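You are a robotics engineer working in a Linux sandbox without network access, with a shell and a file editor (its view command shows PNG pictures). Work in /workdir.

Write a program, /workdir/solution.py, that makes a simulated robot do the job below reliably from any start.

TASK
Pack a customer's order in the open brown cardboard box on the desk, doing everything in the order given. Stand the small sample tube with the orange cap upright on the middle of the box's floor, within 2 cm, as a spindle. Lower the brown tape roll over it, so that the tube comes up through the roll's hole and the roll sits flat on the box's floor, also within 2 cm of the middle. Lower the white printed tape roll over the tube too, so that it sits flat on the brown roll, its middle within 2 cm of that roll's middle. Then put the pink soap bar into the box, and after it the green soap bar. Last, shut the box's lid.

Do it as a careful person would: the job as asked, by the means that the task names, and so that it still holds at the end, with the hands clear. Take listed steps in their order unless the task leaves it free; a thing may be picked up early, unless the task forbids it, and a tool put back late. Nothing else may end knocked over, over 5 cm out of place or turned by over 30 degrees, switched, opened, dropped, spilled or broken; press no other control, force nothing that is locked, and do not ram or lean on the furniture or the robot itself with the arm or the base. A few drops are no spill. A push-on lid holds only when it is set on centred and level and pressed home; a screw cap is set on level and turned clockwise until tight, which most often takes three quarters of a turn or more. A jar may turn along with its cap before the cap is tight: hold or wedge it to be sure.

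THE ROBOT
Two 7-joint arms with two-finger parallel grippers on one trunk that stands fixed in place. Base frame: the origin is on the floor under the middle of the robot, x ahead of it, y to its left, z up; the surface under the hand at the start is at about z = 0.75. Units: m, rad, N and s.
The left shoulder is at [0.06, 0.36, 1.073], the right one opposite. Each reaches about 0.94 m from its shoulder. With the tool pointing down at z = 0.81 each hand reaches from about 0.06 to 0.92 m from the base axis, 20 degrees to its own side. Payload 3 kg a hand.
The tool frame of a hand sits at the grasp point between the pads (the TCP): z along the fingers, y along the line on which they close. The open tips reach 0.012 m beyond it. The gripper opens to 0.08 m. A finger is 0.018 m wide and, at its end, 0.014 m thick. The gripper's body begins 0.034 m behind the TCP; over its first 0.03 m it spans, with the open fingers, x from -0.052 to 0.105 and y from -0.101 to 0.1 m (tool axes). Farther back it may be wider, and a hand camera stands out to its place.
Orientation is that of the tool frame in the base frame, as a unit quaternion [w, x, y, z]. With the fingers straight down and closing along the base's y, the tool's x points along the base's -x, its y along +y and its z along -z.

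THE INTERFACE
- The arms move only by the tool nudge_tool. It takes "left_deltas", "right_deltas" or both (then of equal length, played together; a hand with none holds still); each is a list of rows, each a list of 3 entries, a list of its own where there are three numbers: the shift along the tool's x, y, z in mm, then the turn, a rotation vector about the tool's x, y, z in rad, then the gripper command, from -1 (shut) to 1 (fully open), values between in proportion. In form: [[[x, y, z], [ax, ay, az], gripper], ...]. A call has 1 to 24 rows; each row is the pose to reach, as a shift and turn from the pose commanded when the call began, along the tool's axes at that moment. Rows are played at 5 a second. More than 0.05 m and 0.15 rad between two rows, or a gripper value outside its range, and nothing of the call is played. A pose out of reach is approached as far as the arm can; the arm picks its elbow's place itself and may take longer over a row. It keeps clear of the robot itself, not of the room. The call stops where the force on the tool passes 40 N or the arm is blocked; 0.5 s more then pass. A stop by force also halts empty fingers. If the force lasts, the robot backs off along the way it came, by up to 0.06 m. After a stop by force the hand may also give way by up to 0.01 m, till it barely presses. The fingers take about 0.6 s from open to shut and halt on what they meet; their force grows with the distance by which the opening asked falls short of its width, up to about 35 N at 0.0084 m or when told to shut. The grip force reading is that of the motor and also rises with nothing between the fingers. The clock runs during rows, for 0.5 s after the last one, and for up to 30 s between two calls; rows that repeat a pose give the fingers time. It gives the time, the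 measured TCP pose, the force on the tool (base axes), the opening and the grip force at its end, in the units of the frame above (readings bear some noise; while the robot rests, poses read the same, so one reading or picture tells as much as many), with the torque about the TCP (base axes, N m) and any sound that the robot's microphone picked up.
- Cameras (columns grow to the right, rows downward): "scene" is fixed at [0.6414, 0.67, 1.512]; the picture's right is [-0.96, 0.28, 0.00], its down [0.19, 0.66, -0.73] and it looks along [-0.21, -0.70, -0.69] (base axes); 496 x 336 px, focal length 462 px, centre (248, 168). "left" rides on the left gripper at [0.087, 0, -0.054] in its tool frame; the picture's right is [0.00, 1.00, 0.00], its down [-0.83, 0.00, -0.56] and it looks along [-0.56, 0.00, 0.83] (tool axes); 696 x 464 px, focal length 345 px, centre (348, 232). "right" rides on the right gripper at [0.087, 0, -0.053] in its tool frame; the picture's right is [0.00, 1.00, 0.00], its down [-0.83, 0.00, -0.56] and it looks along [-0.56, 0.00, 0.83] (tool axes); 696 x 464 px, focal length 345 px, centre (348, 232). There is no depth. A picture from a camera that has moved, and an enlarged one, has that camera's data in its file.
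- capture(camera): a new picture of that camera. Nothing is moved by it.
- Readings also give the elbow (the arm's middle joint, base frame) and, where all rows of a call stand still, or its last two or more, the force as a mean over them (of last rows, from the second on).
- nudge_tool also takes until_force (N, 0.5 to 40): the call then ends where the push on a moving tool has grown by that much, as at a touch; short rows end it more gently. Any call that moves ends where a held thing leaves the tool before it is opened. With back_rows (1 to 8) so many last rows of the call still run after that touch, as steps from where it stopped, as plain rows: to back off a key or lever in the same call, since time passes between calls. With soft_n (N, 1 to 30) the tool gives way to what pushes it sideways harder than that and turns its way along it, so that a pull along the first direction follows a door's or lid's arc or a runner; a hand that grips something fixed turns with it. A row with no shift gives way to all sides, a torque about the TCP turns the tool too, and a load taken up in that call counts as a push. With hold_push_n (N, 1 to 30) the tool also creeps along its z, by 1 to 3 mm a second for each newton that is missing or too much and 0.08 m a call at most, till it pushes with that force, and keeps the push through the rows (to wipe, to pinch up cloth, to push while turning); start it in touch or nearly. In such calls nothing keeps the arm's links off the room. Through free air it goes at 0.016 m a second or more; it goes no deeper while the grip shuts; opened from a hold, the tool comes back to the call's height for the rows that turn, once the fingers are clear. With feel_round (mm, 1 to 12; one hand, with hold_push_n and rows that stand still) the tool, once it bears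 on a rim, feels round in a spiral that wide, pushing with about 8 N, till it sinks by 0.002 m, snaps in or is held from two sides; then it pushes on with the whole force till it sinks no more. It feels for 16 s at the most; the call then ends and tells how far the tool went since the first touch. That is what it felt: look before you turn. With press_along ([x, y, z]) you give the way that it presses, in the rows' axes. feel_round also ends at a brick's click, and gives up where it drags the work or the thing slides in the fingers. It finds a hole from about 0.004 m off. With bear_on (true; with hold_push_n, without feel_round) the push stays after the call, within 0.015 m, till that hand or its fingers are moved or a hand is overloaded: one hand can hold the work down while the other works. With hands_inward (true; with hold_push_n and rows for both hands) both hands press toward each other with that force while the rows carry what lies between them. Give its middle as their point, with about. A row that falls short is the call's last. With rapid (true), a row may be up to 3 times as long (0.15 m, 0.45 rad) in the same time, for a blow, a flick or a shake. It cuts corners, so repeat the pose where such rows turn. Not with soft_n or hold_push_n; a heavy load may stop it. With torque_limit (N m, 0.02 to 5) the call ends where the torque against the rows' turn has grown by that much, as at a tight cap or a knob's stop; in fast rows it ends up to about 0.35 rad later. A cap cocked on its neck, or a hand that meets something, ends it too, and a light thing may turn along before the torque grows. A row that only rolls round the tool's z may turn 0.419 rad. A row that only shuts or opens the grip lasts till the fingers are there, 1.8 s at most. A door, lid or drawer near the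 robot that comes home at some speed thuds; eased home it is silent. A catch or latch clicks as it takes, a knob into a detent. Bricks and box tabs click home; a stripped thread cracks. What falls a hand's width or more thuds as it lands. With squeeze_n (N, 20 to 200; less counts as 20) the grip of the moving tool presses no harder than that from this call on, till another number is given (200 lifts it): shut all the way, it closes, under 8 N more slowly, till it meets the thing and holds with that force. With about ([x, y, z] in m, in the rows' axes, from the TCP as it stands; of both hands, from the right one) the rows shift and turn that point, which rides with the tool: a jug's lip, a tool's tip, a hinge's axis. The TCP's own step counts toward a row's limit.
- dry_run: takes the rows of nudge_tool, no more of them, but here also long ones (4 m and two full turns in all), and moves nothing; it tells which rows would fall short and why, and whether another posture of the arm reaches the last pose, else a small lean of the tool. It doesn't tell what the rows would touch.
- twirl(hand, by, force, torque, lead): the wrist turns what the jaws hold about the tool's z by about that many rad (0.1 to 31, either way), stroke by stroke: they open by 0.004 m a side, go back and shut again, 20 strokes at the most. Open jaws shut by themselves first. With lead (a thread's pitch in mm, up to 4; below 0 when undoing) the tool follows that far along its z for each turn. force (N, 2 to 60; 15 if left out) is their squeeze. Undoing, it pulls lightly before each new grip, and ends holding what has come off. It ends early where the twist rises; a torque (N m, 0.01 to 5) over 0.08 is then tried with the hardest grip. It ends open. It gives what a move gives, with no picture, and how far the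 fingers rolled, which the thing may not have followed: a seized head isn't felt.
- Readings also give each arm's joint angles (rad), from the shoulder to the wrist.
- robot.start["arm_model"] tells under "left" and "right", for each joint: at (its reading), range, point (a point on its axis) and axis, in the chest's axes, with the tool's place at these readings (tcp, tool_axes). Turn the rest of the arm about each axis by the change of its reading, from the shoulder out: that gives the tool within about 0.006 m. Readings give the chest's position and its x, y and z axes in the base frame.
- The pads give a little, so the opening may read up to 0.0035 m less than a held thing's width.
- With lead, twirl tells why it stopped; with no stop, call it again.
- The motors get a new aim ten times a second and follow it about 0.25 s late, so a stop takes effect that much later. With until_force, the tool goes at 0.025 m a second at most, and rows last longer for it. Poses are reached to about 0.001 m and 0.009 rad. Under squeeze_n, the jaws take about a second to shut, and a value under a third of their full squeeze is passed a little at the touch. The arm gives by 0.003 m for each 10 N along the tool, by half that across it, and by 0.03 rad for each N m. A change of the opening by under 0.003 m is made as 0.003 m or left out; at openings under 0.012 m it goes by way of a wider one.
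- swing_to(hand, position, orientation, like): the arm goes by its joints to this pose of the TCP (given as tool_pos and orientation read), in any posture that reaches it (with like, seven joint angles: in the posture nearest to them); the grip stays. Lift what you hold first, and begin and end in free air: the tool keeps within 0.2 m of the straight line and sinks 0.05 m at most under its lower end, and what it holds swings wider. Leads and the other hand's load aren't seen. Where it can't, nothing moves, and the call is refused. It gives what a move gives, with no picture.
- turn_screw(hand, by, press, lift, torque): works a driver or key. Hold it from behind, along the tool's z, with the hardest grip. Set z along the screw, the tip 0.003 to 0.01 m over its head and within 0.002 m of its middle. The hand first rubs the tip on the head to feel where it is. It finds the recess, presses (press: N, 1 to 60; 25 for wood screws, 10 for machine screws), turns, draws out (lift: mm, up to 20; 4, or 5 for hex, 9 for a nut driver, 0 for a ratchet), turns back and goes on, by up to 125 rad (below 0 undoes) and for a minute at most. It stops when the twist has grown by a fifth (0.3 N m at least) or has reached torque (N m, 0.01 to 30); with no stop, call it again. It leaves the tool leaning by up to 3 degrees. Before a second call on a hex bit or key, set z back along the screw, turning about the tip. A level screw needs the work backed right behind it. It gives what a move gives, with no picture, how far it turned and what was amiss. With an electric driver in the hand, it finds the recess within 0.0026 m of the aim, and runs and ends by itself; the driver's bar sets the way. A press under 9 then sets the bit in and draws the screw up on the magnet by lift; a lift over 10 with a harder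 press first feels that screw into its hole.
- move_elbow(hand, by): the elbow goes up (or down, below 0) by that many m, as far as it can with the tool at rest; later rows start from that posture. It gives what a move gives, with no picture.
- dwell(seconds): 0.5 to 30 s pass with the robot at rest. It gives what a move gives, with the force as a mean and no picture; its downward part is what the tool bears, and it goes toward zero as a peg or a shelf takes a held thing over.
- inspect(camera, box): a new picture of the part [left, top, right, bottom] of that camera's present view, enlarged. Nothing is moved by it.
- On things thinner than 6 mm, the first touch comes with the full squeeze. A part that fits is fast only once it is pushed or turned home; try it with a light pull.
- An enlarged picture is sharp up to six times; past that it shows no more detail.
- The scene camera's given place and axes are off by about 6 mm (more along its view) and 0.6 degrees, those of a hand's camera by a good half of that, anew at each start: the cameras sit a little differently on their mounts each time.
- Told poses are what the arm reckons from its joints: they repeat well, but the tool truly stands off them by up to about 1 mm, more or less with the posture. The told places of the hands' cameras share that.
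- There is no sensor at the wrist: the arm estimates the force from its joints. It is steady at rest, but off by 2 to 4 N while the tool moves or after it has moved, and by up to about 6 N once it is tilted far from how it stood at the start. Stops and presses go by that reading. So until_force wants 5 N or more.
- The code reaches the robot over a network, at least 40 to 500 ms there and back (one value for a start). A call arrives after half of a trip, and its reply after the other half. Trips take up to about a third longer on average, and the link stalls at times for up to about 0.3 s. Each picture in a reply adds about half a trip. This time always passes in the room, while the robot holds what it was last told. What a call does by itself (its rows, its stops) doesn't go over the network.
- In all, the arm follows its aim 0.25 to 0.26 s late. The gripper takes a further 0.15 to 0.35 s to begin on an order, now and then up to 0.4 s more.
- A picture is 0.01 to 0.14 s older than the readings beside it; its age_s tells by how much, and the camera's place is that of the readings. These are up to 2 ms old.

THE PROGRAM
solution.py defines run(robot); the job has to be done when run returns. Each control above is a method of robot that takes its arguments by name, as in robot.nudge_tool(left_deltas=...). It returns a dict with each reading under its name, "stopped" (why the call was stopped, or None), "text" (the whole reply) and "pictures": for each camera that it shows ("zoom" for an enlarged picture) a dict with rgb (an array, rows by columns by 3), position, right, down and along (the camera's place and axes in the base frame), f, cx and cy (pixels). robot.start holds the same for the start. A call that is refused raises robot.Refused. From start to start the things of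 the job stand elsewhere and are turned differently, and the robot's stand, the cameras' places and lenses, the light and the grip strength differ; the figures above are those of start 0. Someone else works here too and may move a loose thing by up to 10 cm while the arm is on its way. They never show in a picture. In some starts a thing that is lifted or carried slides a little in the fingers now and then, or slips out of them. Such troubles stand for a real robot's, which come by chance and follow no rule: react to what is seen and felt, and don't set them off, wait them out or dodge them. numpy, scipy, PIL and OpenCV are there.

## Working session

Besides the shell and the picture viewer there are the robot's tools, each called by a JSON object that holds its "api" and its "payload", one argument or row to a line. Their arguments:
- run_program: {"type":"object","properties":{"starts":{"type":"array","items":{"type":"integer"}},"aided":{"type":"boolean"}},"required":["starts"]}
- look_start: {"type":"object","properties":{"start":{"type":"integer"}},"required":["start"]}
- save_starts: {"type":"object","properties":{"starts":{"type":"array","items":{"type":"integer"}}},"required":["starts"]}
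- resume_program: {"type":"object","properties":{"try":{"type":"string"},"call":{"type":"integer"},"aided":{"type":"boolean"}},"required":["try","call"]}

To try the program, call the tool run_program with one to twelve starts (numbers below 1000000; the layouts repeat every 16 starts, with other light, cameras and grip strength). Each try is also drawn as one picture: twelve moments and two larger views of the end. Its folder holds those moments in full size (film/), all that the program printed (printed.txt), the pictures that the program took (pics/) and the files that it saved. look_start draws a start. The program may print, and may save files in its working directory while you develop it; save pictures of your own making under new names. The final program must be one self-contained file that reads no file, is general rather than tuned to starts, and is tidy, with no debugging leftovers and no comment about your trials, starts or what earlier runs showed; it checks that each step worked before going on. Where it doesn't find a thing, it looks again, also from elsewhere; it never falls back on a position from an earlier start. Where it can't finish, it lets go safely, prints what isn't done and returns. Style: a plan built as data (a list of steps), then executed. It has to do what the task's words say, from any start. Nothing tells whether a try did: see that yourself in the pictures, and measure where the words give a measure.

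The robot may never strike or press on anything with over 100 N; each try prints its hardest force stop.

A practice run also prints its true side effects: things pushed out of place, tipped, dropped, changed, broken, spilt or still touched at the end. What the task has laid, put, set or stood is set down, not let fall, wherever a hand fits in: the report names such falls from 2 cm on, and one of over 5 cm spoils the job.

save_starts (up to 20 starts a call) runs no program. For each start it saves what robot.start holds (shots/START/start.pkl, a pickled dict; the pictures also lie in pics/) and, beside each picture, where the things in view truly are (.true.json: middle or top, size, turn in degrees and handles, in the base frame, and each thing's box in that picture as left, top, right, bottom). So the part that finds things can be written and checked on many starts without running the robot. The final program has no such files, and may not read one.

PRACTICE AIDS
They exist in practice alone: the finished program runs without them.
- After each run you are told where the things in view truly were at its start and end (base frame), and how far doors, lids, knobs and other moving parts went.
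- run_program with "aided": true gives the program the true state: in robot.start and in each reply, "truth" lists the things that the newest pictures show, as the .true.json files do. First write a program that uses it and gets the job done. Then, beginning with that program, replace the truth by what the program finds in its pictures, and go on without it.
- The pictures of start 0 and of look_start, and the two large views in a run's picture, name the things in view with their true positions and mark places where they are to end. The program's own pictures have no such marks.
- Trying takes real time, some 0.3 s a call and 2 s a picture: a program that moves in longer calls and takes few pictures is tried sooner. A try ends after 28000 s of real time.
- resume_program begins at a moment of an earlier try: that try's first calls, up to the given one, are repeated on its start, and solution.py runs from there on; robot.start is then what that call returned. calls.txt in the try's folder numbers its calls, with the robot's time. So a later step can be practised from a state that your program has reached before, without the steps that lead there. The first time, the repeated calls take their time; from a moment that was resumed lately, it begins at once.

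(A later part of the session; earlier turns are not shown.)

```bash
cd /workdir && ls && ls dev && wc -l src/*.py && cat build.sh && cat dev/pour1.py
```

```text
build.sh
dev
pics
runs
shots
solution.py
src
start0
armplot.py
col.py
dragtest.py
ev.py
ev1.py
ev2.py
ev3.py
fall.py
fing.py
fing2.py
gate.py
gate_eval.py
inbox.py
inject.py
inpic.py
kin.py
lib0.py
lib1.py
mont.py
moved.py
nearwall.py
offs.pkl
ortho.py
pour0.py
pour1.py
pour2.py
pv.py
reach.py
ref.pkl
ref.py
room.py
slips.py
solution_020.py
solution_033.py
src_014
src_016
src_017
src_020
src_033
t1.py
t2.py
t3.py
tints.py
tubefit.py
tubeup.py
twin.py
walltest.py
wrap.py
   93 src/a_head.py
  364 src/b_view.py
  334 src/c_hand.py
  372 src/d_job.py
  231 src/e_plan.py
 1394 total
#!/bin/bash
cd /workdir; cat src/*.py > solution.py
[ "$1" = dev ] && cat dev/wrap.py >> solution.py
[ -n "$2" ] && { echo "$2"; cat dev/inject.py; } >> solution.py
python3 -m pyflakes solution.py 2>/dev/null | head; python3 -c "import ast;ast.parse(open('solution.py').read())"; wc -l solution.py

# ================================================================ development: drop the tube into the box, tip it out
_N = {"tube": "emulsion sample tube", "brown tape roll": "brown tape roll", "white tape roll": "printed tape roll", "box": "toner box"}
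def of(position,axes):
    yaw,roll,tilt=Rotation.from_matrix(axes@turn('y',180.0)).as_euler('ZXY',degrees=True); return Pose(position,yaw,tilt,roll)
def path(job,terrain,grip,side,spot,dyaw,TH=130,alpha=45):
    box=job.box; C=box.local(BOX_HALF[0],side*BOX_HALF[1],RIM); axis=heading(box.yaw+side*alpha+90)
    shell=np.vstack([block((-.085,-.142,0),(.085,.142,.113),0.03)@box.axes.T+box.position,[lid_point(box,120,r,a) for r in (0.06,0.12,0.19) for a in np.linspace(-.142,.142,8)]])
    pts=np.vstack([shell,grip.carry(HAND_BODY[::5])]); poses=[]
    for s in np.linspace(0,1,27):
        m=min(1,s/0.55); R=turn('z',dyaw*m)@Rotation.from_rotvec(axis*np.radians(TH*s)).as_matrix(); P=C+m*(np.r_[spot,RIM]-C)
        P=P+UP*(0.015-terrain.clearance((pts-C)@R.T+P))
        poses.append(of(R@(grip.position-C)+P,R@grip.axes))
    return poses
def run(robot):
    job = Job(robot); rng = np.random.default_rng(int(robot.start["pictures"]["scene"]["rgb"].sum()))
    T = [t for t in robot.start["truth"] if "centre" in t]
    soaps = [t for t in T if "soap" in t["name"]]
    for k in (BOX, *GOODS):
        t = next((t for t in T if t["name"] == _N.get(k.name)), None) if k not in SOAPS else (soaps.pop() if soaps else None)
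        if t: job.things[k] = Thing(k, next(iter(k.rests)), np.array(t["centre"][:2]), t["yaw"] - (90 if k is BOX else 0), DESK, 0.9)
    box = job.box
    def state(cam):
        T = {t["name"]: t for c in (cam, "scene") for t in robot.capture(camera=c)["truth"] if "centre" in t}
        t, b, l = T.get(_N["tube"]), T.get("toner box"), T.get("toner box lid")
        return t and (t["centre"], t["yaw"], t["tilt"]), b and (b["centre"], b["tilt"]), l and l["now"]
    way = job.best_way(job.things[TUBE]); hand = way.hand; hand.opening = way.jaws.approach
    job.travel(hand, way.grip.raised(HOVER)); job.things.pop(TUBE); job.pick_up(way)
    job.travel(hand, Pose(box.local(0.01, rng.uniform(-0.05, 0.05), RIM + 0.085), box.yaw + rng.uniform(-30, 30), rng.choice([-10, 40]), rng.uniform(-25, 25)))
    hand.way = None; hand.set_jaws(WIDE_OPEN); robot.dwell(seconds=2); print("dropped", state(hand.name))
    hand = job.hands[1]; grip = Pose(box.local(0.083, -0.1, RIM - 0.006), box.yaw + 270, 20.0)
    hand.opening = 0.03; job.travel(hand, grip.raised(0.08)); hand.raise_elbow(); print(hand.lower(grip)); hand.set_jaws(0.0, squeeze_n=200.0); print("w", hand.width)
    poses = path(job, Terrain(job.others(box), 0.015, DESK), grip, 1, (0.33, 0.2), 65)
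    try:
        i = 0
        for j in (1, 5, 9, 13, 17, 19, 21, 23, 25, 27):
            hand.move(poses[i:j], 0.02); i = j; print(5 * (j - 1), hand.readings["left_force"], *state(hand.name))
    except Trouble as trouble: print(trouble)
    hand.move(poses[:i][::-1], 0.02); print(hand.lower(grip)); hand.set_jaws(0.03); hand.move([grip.raised(0.08)]); print(*state(hand.name))
```

```bash
cd /workdir && cat src/a_head.py src/b_view.py
```

```text
"""Pack an order: tube, two tape rolls over it, two soap bars, then shut the lid.

Things are found by fitting their outlines to the edges in the hand cameras' pictures.
The rolls are held from inside their holes, so that the hand stays over the middle of the
box. The hand does not fit down beside the rolls, so each soap bar is first stood on its
end and then lowered by its top. Lengths are in m, angles in degrees.
"""
from contextlib import suppress
from dataclasses import dataclass, replace
from itertools import combinations_with_replacement, product

import cv2
import numpy as np
from scipy.ndimage import maximum_filter1d
from scipy.optimize import least_squares
from scipy.spatial import cKDTree
from scipy.spatial.transform import Rotation

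DESK = 0.75
BOX_HALF = np.array([0.085, 0.142])  # across the box (x, away from the hinge) and along it
BOX_HEIGHT = 0.113
CARD = 0.004
FLOOR = DESK + CARD
RIM = DESK + BOX_HEIGHT
LID_OPEN = 120.0
LID_LENGTH = 0.17
TAB_LENGTH = 0.02
TUBE_RADIUS, TUBE_LENGTH, CAP_LENGTH = 0.0145, 0.075, 0.013
ROLL_RADIUS, CORE_RADIUS, HOLE_RADIUS, ROLL_HEIGHT = 0.058, 0.038, 0.0353, 0.048
SOAP_HALF = np.array([0.038, 0.026, 0.012])
WIDE_OPEN = 0.08
DESK_AREA = np.array([[0.15, -0.24], [0.85, 0.65]])
UP = np.array([0.0, 0.0, 1.0])


# ---------------------------------------------------------------- geometry

def turn(axis, angle):
    cos, sin = np.cos(np.radians(angle)), np.sin(np.radians(angle))
    return np.roll([[1.0, 0.0, 0.0], [0.0, cos, -sin], [0.0, sin, cos]], "xyz".index(axis), (0, 1))


def heading(yaw):
    return np.array([np.cos(np.radians(yaw)), np.sin(np.radians(yaw)), 0.0])


def bearing(vector):
    return np.degrees(np.arctan2(vector[1], vector[0]))


def wrap(angle, middle=0.0):
    return (angle - middle + 180.0) % 360.0 - 180.0 + middle


def apart(a, b):
    """Level distance between two points."""
    return float(np.linalg.norm(np.asarray(a)[:2] - np.asarray(b)[:2]))


def circle(radius, z, count=24):
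    angles = np.linspace(0, 2 * np.pi, count, endpoint=False)
    return np.c_[radius * np.cos(angles), radius * np.sin(angles), np.full(count, z)]


def rectangle(half, z):
    return np.array([[sx * half[0], sy * half[1], z] for sx, sy in ((1, 1), (-1, 1), (-1, -1), (1, -1))])


def rounded_bar(half, corner=0.007, bevel=0.003):
    points = []
    for z, inset in ((half[2], bevel), (half[2] - bevel, 0.0)):
        for middle in rectangle(half[:2] - corner, 0.0):
            points += [middle + circle(corner - inset, side * z, 12) for side in (1, -1)]
    return np.vstack(points)


def block(low, high, step=0.006):
    """Points on the faces of a block."""
    ticks = [np.linspace(a, b, int(np.ceil((b - a) / step)) + 1) for a, b in zip(low, high)]
    points = np.stack(np.meshgrid(*ticks, indexing="ij"), -1).reshape(-1, 3)
    return points[(np.isclose(points, low) | np.isclose(points, high)).any(1)]


def along_loop(corners, measure, count):
    """Evenly spread points and tangents on a closed line; measure gives its corners' spacing."""
    lengths = np.linalg.norm(np.roll(measure, -1, 0) - measure, axis=1) + 1e-9
    starts = np.r_[0.0, np.cumsum(lengths)]
    at = (np.arange(count) + 0.5) / count * starts[-1]
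    side = np.searchsorted(starts, at) - 1
    chord = (np.roll(corners, -1, 0) - corners)[side]
    points = corners[side] + chord * ((at - starts[side]) / lengths[side])[:, None]
    return points, chord / (np.linalg.norm(chord, axis=1, keepdims=True) + 1e-12)


# ---------------------------------------------------------------- pictures

class View:
    """A picture with its camera, its edges, and the parts that the hand hides."""

    def __init__(self, picture, offset=None, hidden=()):
        self.told = picture
        self.focal = picture["f"]
        self.centre = np.array([picture["cx"], picture["cy"]]) - 0.5
        self.mount(np.zeros(6) if offset is None else offset)
        logs = np.log(picture["rgb"].astype(np.float32) + 10.0)
        red, green, blue = logs[..., 0], logs[..., 1], logs[..., 2]
        self.size = np.array(red.shape[::-1])
        # Desk, paper and card all lie on a line from grey to brown. Warmth runs along that
        # line; tint runs across it, from green to pink.
        self.warmth = cv2.GaussianBlur(red - blue, (0, 0), 2.0)
        self.tint = cv2.GaussianBlur(red - green - 0.75 * (green - blue), (0, 0), 2.5)
        self.light = cv2.GaussianBlur(logs.max(2), (0, 0), 2.0)
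        self.light -= np.percentile(self.light, 65)
        self.clear = np.ones(red.shape, np.uint8)
        for points in hidden:
            pixels = self.project(points[self.depth(points) > 0.02]).astype(np.int32)
            cv2.fillConvexPoly(self.clear, cv2.convexHull(pixels), 0)
        self.clear = cv2.erode(self.clear, np.ones((25, 25), np.uint8))
        self._find_edges([cv2.GaussianBlur(logs.mean(2), (0, 0), 0.9), 1.5 * self.warmth, 3.0 * self.tint])

    def mount(self, offset):
        """Correct the told camera by a shift and a turn along its own axes."""
        axes = np.array([self.told[key] for key in ("right", "down", "along")], float)
        self.position = np.asarray(self.told["position"]) + offset[:3] @ axes
        self.axes = Rotation.from_rotvec(offset[3:]).as_matrix().T @ axes

    def _find_edges(self, layers):
        slopes = [(cv2.Scharr(layer, cv2.CV_32F, 1, 0) / 32, cv2.Scharr(layer, cv2.CV_32F, 0, 1) / 32)
                  for layer in layers]
        cos2 = sum(gx * gx - gy * gy for gx, gy in slopes)
        sin2 = sum(2 * gx * gy for gx, gy in slopes)
        cos2, sin2 = cv2.GaussianBlur(cos2, (0, 0), 0.7), cv2.GaussianBlur(sin2, (0, 0), 0.7)
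        strength = np.sqrt(np.hypot(cos2, sin2))
        angle = 0.5 * np.arctan2(sin2, cos2)
        nx, ny = np.cos(angle), np.sin(angle)
        rows, columns = np.indices(strength.shape, dtype=np.float32)
        before, after = (cv2.remap(strength, columns + s * nx, rows + s * ny, cv2.INTER_LINEAR,
                                   borderMode=cv2.BORDER_REPLICATE) for s in (-1, 1))
        least = max(0.004, 2.0 * float(np.percentile(strength, 35)))
        ridge = (strength > before) & (strength >= after) & (strength > least) & (self.clear > 0)
        before, peak, after = before[ridge], strength[ridge], after[ridge]
        shift = 0.5 * (before - after) / (before - 2 * peak + after)
        self.normals = np.c_[nx[ridge], ny[ridge]]
        self.edges = np.c_[columns[ridge], rows[ridge]] + shift[:, None] * self.normals
        self.weights = np.r_[np.clip(peak / (2.0 * least), 0, 1), 0.0]
        self._trees = {}

    def depth(self, points):
        return (points - self.position) @ self.axes[2]

    def project(self, points):
        local = (points - self.position) @ self.axes.T
        return local[..., :2] / np.maximum(local[..., 2:], 1e-3) * self.focal + self.centre

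    def _lookup(self, layer, pixels):
        index = np.clip(np.rint(pixels), 0, self.size - 1).astype(int)
        return layer[index[..., 1], index[..., 0]]

    def sample(self, layer, points):
        return self._lookup(layer, self.project(points))

    def shows(self, points):
        pixels = self.project(points)
        inside = ((pixels > 3) & (pixels < self.size - 4)).all(-1)
        return inside & (self._lookup(self.clear, pixels) > 0)

    def covers(self, hull, points, margin):
        """Which of the points lie behind a convex thing, or within margin pixels of its outline."""
        outline = cv2.convexHull(self.project(hull).astype(np.float32))
        return np.array([cv2.pointPolygonTest(outline, pixel, True) > -margin
                         for pixel in self.project(points).tolist()], bool)

    def match(self, points, tangents, slack):
        """For each point of an outline: how well an edge bears it out (0 to 1), and which edge.

        slack is the miss, in pixels, that still counts; the edge's direction counts too."""
        slack = 1.3 ** np.rint(np.log(slack) / np.log(1.3))

        def keys(pixels, normals):
            nx, ny = normals[..., 0], normals[..., 1]
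            return np.concatenate([pixels / slack, 1.6 * np.stack([nx * nx - ny * ny, 2 * nx * ny], -1)], -1)

        if slack not in self._trees:
            self._trees[slack] = cKDTree(keys(self.edges, self.normals), balanced_tree=False)
        pixels = self.project(points)
        way = self.project(points + 1e-3 * tangents) - pixels
        way /= np.linalg.norm(way, axis=-1, keepdims=True) + 1e-9
        miss, index = self._trees[slack].query(keys(pixels, way[..., ::-1] * [1, -1]), distance_upper_bound=2.5)
        return np.exp(-0.5 * miss ** 2) * self.weights[index] * self.shows(points), index

    def support(self, points, tangents, slack):
        """The share of an outline that edges bear out; an outline mostly unseen scores low."""
        seen = np.maximum(self.shows(points).sum(-1), 0.5 * points.shape[-2])
        return self.match(points, tangents, slack)[0].sum(-1) / seen

    def misses(self, points, index):
        return ((self.project(points) - self.edges[index]) * self.normals[index]).sum(-1)


# ---------------------------------------------------------------- things

def around(view, layer, places, radius, count=8):
    return view.sample(layer, places[:, None] + circle(radius, 0.0, count))


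def any_colour(view, places):
    return np.ones(len(places), bool)


def is_cap(view, places):
    """Whether places are warm, not dark, and unlike their surroundings; glare may pale the orange."""
    contrast = 0.0
    for layer, weight in ((view.warmth, 1.0), (view.light, 1.0), (view.tint, 3.0)):
        nearby = around(view, layer, places, 0.024, 12)
        contrast += weight * np.abs(nearby - view.sample(layer, places)[:, None])
    warm = around(view, view.warmth, places, 0.005, 4).min(1) > 0.3
    return warm & (np.median(contrast, axis=1) > 0.12) & (view.sample(view.light, places) > -0.6)


def is_brown_ring(view, places):
    return np.median(around(view, view.warmth, places, 0.048, 12), axis=1) > 0.34


def is_pastel(view, places, least_tint):
    """How well places pass for marbled soap: bright, and in part pinker (below 0: greener) than their surroundings."""
    tints = np.hstack([around(view, view.tint, places, radius) for radius in (0.008, 0.018)])
    tints -= np.median(around(view, view.tint, places, 0.06, 16), axis=1, keepdims=True)
    light = around(view, view.light, places, 0.008).min(1)
    return (np.percentile(tints / least_tint, 80, axis=1) > 1) * (light > -0.6) * np.minimum(1.0, 1.1 + light)


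@dataclass(frozen=True, eq=False)
class Kind:
    """What a thing looks like, in its own frame."""
    name: str
    hull: np.ndarray  # points whose convex hull is the thing
    loops: tuple  # sharp edges that show from above
    rests: dict  # how it may rest: name -> (turn, yaws to try)
    colour: object  # (view, points on its top) -> how well the colour fits there, 0 to 1
    slack: float = 0.004  # coarseness of the search
    least_score: float = 0.42


def tube_kind():
    top, foot = CAP_LENGTH / 2, CAP_LENGTH / 2 - TUBE_LENGTH
    hull = np.vstack([circle(TUBE_RADIUS, top), circle(TUBE_RADIUS, -top),
                      circle(TUBE_RADIUS - 0.0013, foot + 0.004), circle(TUBE_RADIUS - 0.0045, foot)])
    rests = {"upright": (np.eye(3), [0]), "lying": (turn("y", 90), range(0, 360, 6))}
    return Kind("tube", hull, (circle(TUBE_RADIUS - 0.0003, top),), rests, is_cap)


def roll_kind(name, colour):
    top = ROLL_HEIGHT / 2
    hull = np.vstack([circle(ROLL_RADIUS, top), circle(ROLL_RADIUS, -top)])
    loops = tuple(circle(radius, top, 48) for radius in (ROLL_RADIUS - 0.0003, CORE_RADIUS, HOLE_RADIUS))
    return Kind(name, hull, loops, {"upright": (np.eye(3), [0])}, colour)


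def soap_kind(name, colour):
    yaws = range(0, 180, 9)
    rests = {"lying": (np.eye(3), yaws), "on edge": (turn("x", 90), yaws), "upright": (turn("y", -90), yaws)}
    return Kind(name, rounded_bar(SOAP_HALF), (), rests, colour)


TUBE = tube_kind()
BROWN_ROLL = roll_kind("brown tape roll", is_brown_ring)
WHITE_ROLL = roll_kind("white tape roll", lambda view, places: ~is_brown_ring(view, places))
PINK_SOAP = soap_kind("pink soap bar", lambda view, places: is_pastel(view, places, 0.025))
GREEN_SOAP = soap_kind("green soap bar", lambda view, places: is_pastel(view, places, -0.04))
BOX = Kind("box", np.vstack([rectangle(BOX_HALF, 0.0), rectangle(BOX_HALF, BOX_HEIGHT)]),
           (rectangle(BOX_HALF, BOX_HEIGHT), rectangle(BOX_HALF - CARD, BOX_HEIGHT), rectangle(BOX_HALF - CARD, CARD)),
           {"upright": (np.eye(3), range(-30, 31, 3))},
           any_colour, slack=0.007, least_score=0.36)
ROLLS, SOAPS = (BROWN_ROLL, WHITE_ROLL), (PINK_SOAP, GREEN_SOAP)
GOODS = (TUBE, *ROLLS, *SOAPS)


@dataclass(frozen=True, eq=False)
class Thing:
    """A thing at rest on a level surface."""
    kind: Kind
    rest: str
    xy: np.ndarray
    yaw: float
    level: float = DESK
    score: float = 0.0

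    @property
    def axes(self):
        return turn("z", self.yaw) @ self.kind.rests[self.rest][0]

    @property
    def position(self):
        return np.r_[self.xy, self.level - (self.kind.hull @ self.kind.rests[self.rest][0][2]).min()]

    @property
    def hull(self):
        return self.kind.hull @ self.axes.T + self.position

    @property
    def top(self):
        return self.hull[:, 2].max()

    @property
    def middle(self):
        return self.hull[:, :2].mean(0)

    def turned(self, by):
        """The same thing, turned about its middle."""
        other = replace(self, yaw=self.yaw + by)
        return replace(other, xy=self.xy + self.middle - other.middle)

    def solids(self):
        """Convex pieces that make up the thing; the box has four walls and an open lid."""
        if self.kind is not BOX:
            return [self.hull]
        outer, inner = (loop @ self.axes.T + self.position for loop in BOX.loops[:2])
        walls = [np.array([outer[i - 1], outer[i], inner[i - 1], inner[i]]) for i in range(4)]
        radii = np.linspace(0.0, LID_LENGTH + TAB_LENGTH, 25)
        return walls + [np.array([lid_point(self, LID_OPEN, radius, side * BOX_HALF[1]) for radius in pair
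                                  for side in (1, -1)]) for pair in zip(radii, radii[1:])]

    def local(self, x, y, z):
        """The point at height z that lies x along the thing's heading and y to the left of it."""
        return np.r_[self.xy, z] + x * heading(self.yaw) + y * heading(self.yaw + 90)

    def outline(self, view, count):
        """Points and tangents of the edges that the thing shows to a camera."""
        axes, position = self.axes, self.position
        lines = []
        if axes[2, 2] > 0.9:
            for loop in self.kind.loops:
                loop = loop @ axes.T + position
                lines.append(along_loop(loop, loop, count))
        if self.kind is not BOX:
            hull = self.kind.hull @ axes.T + position
            pixels = view.project(hull).astype(np.float32)
            ring = cv2.convexHull(pixels, returnPoints=False)[:, 0]
            lines.append(along_loop(hull[ring], pixels[ring], count))
        return tuple(np.vstack(part) for part in zip(*lines))


def lid_point(box, angle, radius, along, behind=0.0):
    """A point of the lid when it is open by angle, or one behind its outer face."""
    out, _, up = turn("y", -angle) @ [radius, 0.0, behind]
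    return box.local(out - BOX_HALF[0], along, RIM + up)


def pixel_size(view, thing):
    return max(view.depth(np.r_[thing.xy, thing.top]), 0.05) / view.focal


def refine(view, thing, rises=False, play=0.8):
    """Slide and turn a thing until its outline lies on the picture's edges, and score it.

    With rises, its height is fitted too. play scales how far off it may be at first."""
    fine = max(1.2, 0.0007 / pixel_size(view, thing))
    turns = len(thing.kind.rests[thing.rest][1]) > 1
    for slack in np.geomspace(max(play * thing.kind.slack / pixel_size(view, thing), fine), fine, 9):
        points, tangents = thing.outline(view, 72)
        weights, index = view.match(points, tangents, slack)
        used = weights > 0.05
        if used.sum() < 12:
            return replace(thing, score=0.0)
        points, index, root = points[used], index[used], np.sqrt(weights[used])
        misses = view.misses(points, index)
        ways = (heading(0), heading(90), UP * rises, np.cross(UP, points - thing.position) * 10.0 * turns)
        slopes = np.stack([view.misses(points + 1e-4 * way, index) - misses for way in ways], 1)
        slopes *= root[:, None] / 1e-4
        step = np.linalg.solve(slopes.T @ slopes + 1e5 * np.eye(4), -slopes.T @ (misses * root))
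        thing = replace(thing, xy=thing.xy + step[:2], level=thing.level + step[2],
                        yaw=thing.yaw + np.degrees(10.0 * step[3]))
    points, tangents = thing.outline(view, 72)
    score = view.support(points, tangents, fine)
    if turns and thing.kind is not BOX:  # plain shapes must be borne out all round
        parts = np.where(view.shows(points), view.match(points, tangents, fine)[0], 0.25)
        score = np.sort(sum(np.roll(parts, shift) for shift in range(12)) / 12)[:48].mean()
    return replace(thing, score=float(score))


def likeness(view, thing):
    """How well the colours fit a thing in its place; a lying tube also shows its pale label."""
    top = np.r_[thing.xy, thing.top]
    if thing.kind is TUBE and thing.rest == "lying":
        cap, label = view.sample(view.warmth, np.array([top, top - 0.03 * heading(thing.yaw)]))
        if label > 0.7 * cap:
            return 0.0
    return thing.kind.colour(view, top[None])[0]


def search(view, kind, middle, reach, level=DESK, rests=None, by_colour=True):
    """The best fit of a kind of thing within reach of a point, or None."""
    step = 1.3 * kind.slack
    ticks = np.arange(-round(reach / step), round(reach / step) + 1) * step
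    cells = np.stack(np.meshgrid(ticks, ticks), -1).reshape(-1, 2)
    cells = cells[np.linalg.norm(cells, axis=1) <= reach] + np.asarray(middle)[:2]
    cells = cells[((cells > DESK_AREA[0]) & (cells < DESK_AREA[1])).all(1)]
    fits = []
    for rest in rests or kind.rests:
        top = Thing(kind, rest, np.zeros(2), 0.0, level).top
        places = np.c_[cells, np.full(len(cells), top)]
        places = places[view.shows(places) | (kind is BOX)]
        if by_colour and len(places):
            places = places[kind.colour(view, places) > 0]
        places = places[:, :2]
        tiles, member = np.unique(np.floor(places / (8 * step)), axis=0, return_inverse=True)
        guesses = []
        for tile in range(len(tiles)):
            group = places[member.ravel() == tile]
            shifts = np.c_[group - group.mean(0), np.zeros(len(group))]
            for yaw in kind.rests[rest][1]:
                thing = Thing(kind, rest, group.mean(0), yaw, level)
                points, tangents = thing.outline(view, 24)
                scores = view.support(points + shifts[:, None], tangents, kind.slack / pixel_size(view, thing))
                guesses += [replace(thing, xy=group[i], score=scores[i]) for i in np.argsort(-scores)[:2]]
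        fits += [refine(view, guess) for guess in sorted(guesses, key=lambda guess: -guess.score)[:10]]
    if kind is BOX and fits:  # the rim's inner and outer edges are easily taken for each other
        best = max(fits, key=lambda fit: fit.score)
        fits += [refine(view, replace(best, xy=best.xy + CARD * heading(yaw)[:2]), play=0.2)
                 for yaw in range(0, 360, 90)]
    if by_colour:
        fits = [replace(fit, score=fit.score * likeness(view, fit)) for fit in fits]
    return max(fits, key=lambda fit: fit.score, default=None)


# Straight edges of one finger in the tool frame, in mm; y counts from the pad's face.
FINGER_EDGES = np.array([
    [(7.3, 12.9, 10.5), (6.5, 1.0, 10.8)], [(8.9, 9.3, 8.0), (9.0, 9.4, -5.8)],
    [(8.7, 14.4, 7.9), (8.7, 14.6, -5.8)], [(7.8, 8.0, -6.3), (-8.9, 8.3, -6.0)],
    [(-9.0, 8.4, -5.7), (-8.8, 0.4, -5.6)], [(-9.1, 0.4, -5.7), (-9.1, 0.3, 0.7)],
    [(9.0, 15.7, -6.2), (10.4, 22.3, -18.3)]]) / 1000


def calibrate(picture, tcp, axes):
    """How a hand's camera truly sits, from where it shows the open fingers; None if it doesn't."""
    view = View(picture)
    starts, chords = FINGER_EDGES[:, 0] + [0, WIDE_OPEN / 2, 0], FINGER_EDGES[:, 1] - FINGER_EDGES[:, 0]
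    points = np.vstack([starts + share * chords for share in np.linspace(0.1, 0.9, 12)])
    tangents = np.tile(chords / np.linalg.norm(chords, axis=1, keepdims=True), (12, 1))
    points, tangents = (np.r_[part, part * [1, -1, 1]] @ axes.T for part in (points, tangents))
    points += tcp
    ticks = np.arange(-13, 14) * 0.001
    shifts = np.stack(np.meshgrid(ticks, ticks, ticks), -1).reshape(-1, 3)
    shifts = shifts[np.linalg.norm(shifts, axis=1) < 0.0135] * [1, 1, 1.7]
    scores = view.support(points[::3] - (shifts @ view.axes)[:, None], tangents[::3], 3.0)
    offset = np.r_[shifts[scores.argmax()], 0.0, 0.0, 0.0]
    spread = np.r_[0.002, 0.002, [0.0045] * 4]

    def misses(values, used, index):
        view.mount(values)
        return np.r_[4.0 * values / spread, view.misses(points[used], index[used])]

    for slack in (3.0, 2.0, 1.5, 1.2):
        view.mount(offset)
        weights, index = view.match(points, tangents, slack)
        offset = least_squares(misses, offset, x_scale=spread, loss="soft_l1", args=(weights > 0.2, index)).x
    return offset if view.support(points, tangents, 1.2) > 0.6 else None
```

```bash
cd /workdir && cat src/c_hand.py
```

```text
# ---------------------------------------------------------------- hands

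class Trouble(Exception):
    """Something did not go as planned; the step may be tried again."""


class Blocked(Trouble):
    """The arm or its load met something; the next try should take another way."""


class Slipped(Trouble):
    """The load fell; wherever it landed, it should be taken up and set down properly."""


@dataclass(frozen=True, eq=False)
class Pose:
    """A pose of the tool. At yaw 0 its camera is on the robot's side; tilt raises the camera, roll the left end."""
    position: np.ndarray
    yaw: float
    tilt: float = 0.0
    roll: float = 0.0

    @property
    def axes(self):
        return turn("z", self.yaw) @ turn("x", self.roll) @ turn("y", 180.0 + self.tilt)

    def shifted(self, by):
        return replace(self, position=self.position + by)

    def raised(self, by):
        return self.shifted(by * UP)

    def carry(self, points):
        return points @ self.axes.T + self.position

    def is_near(self, other, distance, angle):
        return (apart(self.position, other.position) < distance and abs(wrap(self.yaw - other.yaw)) < angle
                and abs(self.tilt - other.tilt) < 2.0 and abs(self.roll - other.roll) < 2.0)


CAMERA_PLACE, CAMERA_VIEW = np.array([0.087, 0.0, -0.054]), np.array([-0.56, 0.0, 0.83])
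LINK_RADIUS = 0.06
WRIST_BULGE = 0.075  # by how much the forearm stands out to one side of the wrist
HAND_BODY = np.vstack([
    block((-0.02, -0.1, -0.1), (0.02, 0.1, -0.034)),
    block((-0.052, -0.018, -0.082), (-0.02, 0.018, -0.046)),
    block((0.02, -0.02, -0.1), (0.08, 0.02, -0.062)),
    block((-0.013, -0.02, -0.013), (0.013, 0.02, 0.013)) @ turn("y", -34).T + [0.0885, 0.0, -0.065],
    block((-0.06, -0.06, -0.26), (0.06, 0.06, -0.1), 0.012)])
FINGER_WIDTH = 0.018
FINGER = np.vstack([block((-FINGER_WIDTH / 2, 0.0, -0.006), (FINGER_WIDTH / 2, 0.0146, 0.012)),
                    block((-0.0105, 0.008, -0.034), (0.0105, 0.026, -0.012))])


def fingers(opening):
    finger = FINGER + [0.0, opening / 2, 0.0]
    return [finger, finger * [1, -1, 1]]


@dataclass(frozen=True)
class Jaws:
    """Openings for one way of holding a thing."""
    approach: float
    command: float
    holding: float
    release: float
    squeeze: float = 200.0


INSIDE_JAWS = Jaws(approach=0.02, command=0.06, holding=0.043, release=0.0345)
SHUT_JAWS = Jaws(approach=0.0, command=0.0, holding=0.0, release=0.0)  # for pushing and dragging


def outside_jaws(thing, yaw):
    """Jaws for gripping a tube or a bar with the tool at this yaw."""
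    width = round(float(np.ptp(thing.hull @ heading(yaw + 90))), 3)
    return Jaws(approach=min(width + 0.032, WIDE_OPEN), command=0.0, holding=width,
                release=min(width + 0.011, WIDE_OPEN), squeeze=25.0 if thing.kind is TUBE else 200.0)


@dataclass(frozen=True, eq=False)
class Way:
    """One way of moving a thing: which hand takes it how, and where it sets it down."""
    hand: object
    jaws: Jaws
    thing: Thing
    grip: Pose
    result: Thing
    goal: Pose
    drawback: float = 0.0

    @property
    def load(self):
        """The thing's hull in the tool's frame."""
        return (self.thing.hull - self.grip.position) @ self.grip.axes

    def resembles(self, other):
        alike = self.goal.is_near(other.goal, 0.04, 40.0) or self.grip.is_near(other.grip, 0.04, 40.0)
        return alike and self.hand is other.hand and self.thing.kind is other.thing.kind


class Arm:
    """A model of an arm's joints (in rad), to foresee how it will follow the tool."""

    def __init__(self, model, chest):
        self.zero, self.limits = np.array(model["at"]), np.array(model["range"])
        self.axes = np.array(model["axis"]) / np.linalg.norm(model["axis"], axis=1, keepdims=True)
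        self.points, self.tcp = np.add(model["point"], chest), np.add(model["tcp"], chest)
        self.tool_axes = np.array(model["tool_axes"]).T

    def place(self, angles):
        """For rows of joint angles: the joints' axes and points, the TCP and the tool's axes."""
        turned, moved = np.tile(np.eye(3), (len(angles), 1, 1)), 0.0
        axes, points = [], []
        for axis, point, angle in zip(self.axes, self.points, (angles - self.zero).T):
            axes.append(turned @ axis)
            points.append(turned @ point + moved)
            turned = turned @ Rotation.from_rotvec(np.outer(angle, axis)).as_matrix()
            moved = points[-1] - turned @ point
        return np.stack(axes, 1), np.stack(points, 1), turned @ self.tcp + moved, turned @ self.tool_axes

    def follow(self, angles, positions, tool_axes):
        """The least change of rows of angles that takes the tool to nearby poses.

        Also gives the miss that is left, how nimble the arm is there, and points along its links."""
        for _ in range(2):
            axes, points, tcp, present = self.place(angles)
            error = np.c_[positions - tcp, Rotation.from_matrix(tool_axes @ present.transpose(0, 2, 1)).as_rotvec()]
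            slopes = np.concatenate([np.cross(axes, tcp[:, None] - points), axes], 2)
            square = slopes.transpose(0, 2, 1) @ slopes
            angles = angles + (slopes @ np.linalg.solve(square + 1e-4 * np.eye(6), error[..., None]))[..., 0]
        shoulder, elbow, wrist = points[:, 1], points[:, 3], points[:, 5]
        links = np.vstack([np.linspace(shoulder, elbow, 5)[2:], np.linspace(elbow, wrist, 8),
                           elbow + np.multiply.outer([-0.055, 0.055], axes[:, 3]),
                           np.linspace((elbow + wrist) / 2, wrist - WRIST_BULGE * axes[:, 5], 5)])
        return angles, np.linalg.norm(error[:, :3], axis=1), np.sqrt(np.abs(np.linalg.det(square))), links


class Hand:
    """One arm with its gripper and camera."""

    def __init__(self, robot, name):
        self.robot, self.name = robot, name
        self.side = 1 if name == "left" else -1
        self.arm = Arm(robot.start["arm_model"][name], robot.start["chest position"])
        self.home = Pose(np.array([0.42, 0.46 * self.side, 1.15]), 0.0)
        self.readings = robot.start
        self.opening = WIDE_OPEN
        self.way = None  # set while the hand has hold of a thing
        self.camera_offset = None

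    @property
    def position(self):
        return np.array(self.readings[self.name + "_tool_pos"])

    @property
    def axes(self):
        return Rotation.from_quat(np.roll(self.readings[self.name + "_orientation"], -1)).as_matrix()

    @property
    def pose(self):
        yaw, roll, tilt = Rotation.from_matrix(self.axes @ turn("y", 180.0)).as_euler("ZXY", degrees=True)
        return Pose(self.position, yaw, tilt, roll)

    @property
    def width(self):
        return self.readings[self.name + "_grip_width"]

    @property
    def joints(self):
        return np.array(self.readings[self.name + "_joint angles"])

    @property
    def holds(self):
        return self.way is not None and abs(self.width - self.way.jaws.holding) < 0.007

    @property
    def is_parked(self):
        return apart(self.position, self.home.position) < 0.03

    def parts(self):
        """The fingers and their load, each as points in the tool's frame."""
        return fingers(self.width) + ([self.way.load] if self.way else [])

    def _marks(self, poses):
        """Poses as rows of numbers, each yaw counted so that the wrist need not pass its stop."""
        middles = [bearing(pose.position - self.arm.points[0]) - 45.0 * self.side for pose in poses]
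        return np.array([[*pose.position, wrap(pose.yaw, middle), pose.tilt, pose.roll]
                         for pose, middle in zip(poses, middles)])

    def route(self, poses, step, swing=8.0):
        """Poses at most step and swing apart, from the first of poses (left out) through the others."""
        marks, route = self._marks(poses), []
        for start, end in zip(marks, marks[1:]):
            span = end - start
            count = int(np.ceil(max(np.linalg.norm(span[:3]) / step, np.linalg.norm(span[3:]) / swing, 1.0) - 1e-6))
            route += [Pose(mark[:3], *mark[3:]) for mark in np.linspace(start, end, count + 1)[1:]]
        return route

    def efforts(self, tours, things):
        """A cost for each list of poses, gone through from here; infinite if the arm cannot do it well.

        The arm moves its joints as little as it can. Where it is clumsy its elbow swings out and down."""
        obstacles, here = Obstacles(things), self.pose
        marks = np.stack([self._marks([here, *tour]) for tour in tours], 1)
        angles = np.tile(self.joints, (len(tours), 1))
        travel, strain = np.zeros(len(tours)), np.zeros(len(tours))
        for start, end in zip(marks, marks[1:]):
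            count = int(np.ceil(np.abs((end - start) / [0.04, 0.04, 0.04, 12.0, 8.0, 8.0]).max() + 1e-6))
            for mark in np.linspace(start, end, count + 1)[1:]:
                axes = Rotation.from_euler("ZXY", mark[:, [3, 5, 4]] + [0.0, 0.0, 180.0], degrees=True).as_matrix()
                before, (angles, miss, nimble, links) = angles, self.arm.follow(angles, mark[:, :3], axes)
                spare = np.minimum(angles - self.arm.limits[:, 0], self.arm.limits[:, 1] - angles).min(1)
                room = obstacles.distances(links).min(0) - LINK_RADIUS
                travel += np.linalg.norm(angles - before, axis=1)
                strain = np.max([strain, miss / 0.01, (0.06 - nimble) / 0.04, (0.35 - spare) / 0.3,
                                 (0.05 - room) / 0.045, (np.abs(angles[:, 2]) - 0.6) / 0.8], axis=0)
        return np.where(strain < 1.0, 0.04 * travel + strain ** 2, np.inf)

    def raise_elbow(self):
        """Bring the elbow back up if it has drifted aside. A shoulder that has turned over is undone at home."""
        if abs(self.joints[2]) > np.pi / 2 and self.is_parked:
            self.readings = self.robot.swing_to(
                hand=self.name, position=self.position.tolist(),
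                orientation=self.readings[self.name + "_orientation"], like=self.arm.zero.tolist())
        if abs(self.joints[2]) > 0.45:
            self.readings = self.robot.move_elbow(hand=self.name, by=0.3)

    def _rows(self, route):
        position, axes = self.position, self.axes
        rows, last = [], np.zeros(3)
        for pose in route:
            rotation = Rotation.from_matrix(axes.T @ pose.axes).as_rotvec()
            if np.linalg.norm(rotation - last) > np.pi:  # go on past half a turn, not back round
                rotation *= 1.0 - 2.0 * np.pi / np.linalg.norm(rotation)
            shift, last = (pose.position - position) @ axes * 1000, rotation
            rows.append([shift.tolist(), rotation.tolist(), 2.0 * self.opening / WIDE_OPEN - 1.0])
        return {self.name + "_deltas": rows}

    def reaches(self, poses):
        """Whether the robot itself finds the way through these poses in reach."""
        route = self.route([self.pose, *poses], 1.0, 45.0)
        return "every row is in reach" in self.robot.dry_run(**self._rows(route))["text"]

    def move(self, poses, step=0.045, feel=None):
        """Go through poses. With feel (N) a touch ends the move, and True tells of it."""
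        route = self.route([self.pose, *poses], step)
        options = {"until_force": feel} if feel else {}
        for first in range(0, len(route), 20):
            self.readings = self.robot.nudge_tool(**self._rows(route[first:first + 20]), **options)
            stopped = self.readings["stopped"]
            if self.way and (not self.holds or "left the tool" in (stopped or "")):
                raise Slipped(f"the {self.way.thing.kind.name} slipped out of the fingers")
            if stopped and feel and "force" in stopped:
                return True
            if stopped:
                raise Blocked(f"the {self.name} hand was stopped: {stopped}")
        if np.linalg.norm(self.position - route[-1].position) > 0.01:
            raise Blocked(f"the {self.name} hand fell short of its pose")
        return False

    def lower(self, pose, beyond=0.0):
        """Go down gently to a pose, and on by beyond, until a touch; tells how far above the pose it ends."""
        height = self.position[2] - pose.position[2]
        near = min(0.012, height)
        if not self.move([pose.raised(height), pose.raised(near)], 0.02, feel=7.0):
            self.move([pose.raised(-beyond)], 0.003, feel=5.0)
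        return self.position[2] - pose.position[2]

    def slide(self, start, end):
        """Come down at start, bear lightly on what is there, go level to end, and rise."""
        height = self.lower(start)
        try:
            if height > 0.012:
                raise Blocked(f"the {self.name} hand met something on its way down")
            self.move([start.raised(height - 0.002), end.raised(height - 0.002)], 0.005)
        finally:
            self.move([self.pose.raised(0.06)], 0.02)

    def set_jaws(self, opening, **options):
        """Open or shut the fingers, and wait until they are there or have met something."""
        self.opening, before = opening, np.inf
        for _ in range(5):
            self.readings = self.robot.nudge_tool(**self._rows([self.pose]), **options)
            if abs(self.width - opening) < 0.0015 or abs(self.width - before) < 0.001:
                return
            before = self.width

    def look(self):
        picture = self.robot.capture(camera=self.name)["pictures"][self.name]
        if self.camera_offset is None and self.width > WIDE_OPEN - 0.001:
            self.camera_offset = calibrate(picture, self.position, self.axes)
        hidden = [self.pose.carry(part) for part in self.parts()]
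        return View(picture, self.camera_offset, hidden)


class Terrain:
    """How high the known things stand over each place of the desk, widened by a margin."""
    CELL, CORNER = 0.002, np.array([-0.1, -0.8])

    def __init__(self, things, margin, ground):
        heights = np.full((600, 800), ground, np.float32)
        solids = [solid for thing in things for solid in thing.solids()]
        for solid in sorted(solids, key=lambda solid: solid[:, 2].max()):
            outline = cv2.convexHull(self._cells(solid)[:, ::-1].astype(np.int32))
            cv2.fillConvexPoly(heights, outline, max(ground, solid[:, 2].max()))
        size = 2 * round(margin / self.CELL) + 1
        self.heights = cv2.dilate(heights, cv2.getStructuringElement(cv2.MORPH_ELLIPSE, (size, size)))

    def _cells(self, points):
        return np.clip(np.rint((points[..., :2] - self.CORNER) / self.CELL), 0, [599, 799]).astype(int)

    def clearance(self, points):
        cells = self._cells(points)
        return float((points[:, 2] - self.heights[cells[:, 0], cells[:, 1]]).min())


class Obstacles:
    """The desk and points on the known things, to keep the arm's links away from."""

    def __init__(self, things):
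        points = [np.zeros((0, 3))]
        for thing in things:
            if thing.kind is BOX:
                edges = np.vstack([along_loop(solid, solid, 30)[0] for solid in thing.solids()])
                points += [edges - down * UP for down in (0.0, 0.04, 0.08)]
            else:
                points.append(thing.hull)
        self.tree = cKDTree(np.vstack(points))

    def distances(self, points):
        return np.minimum(self.tree.query(points, distance_upper_bound=2 * LINK_RADIUS)[0], points[..., 2] - DESK)
```

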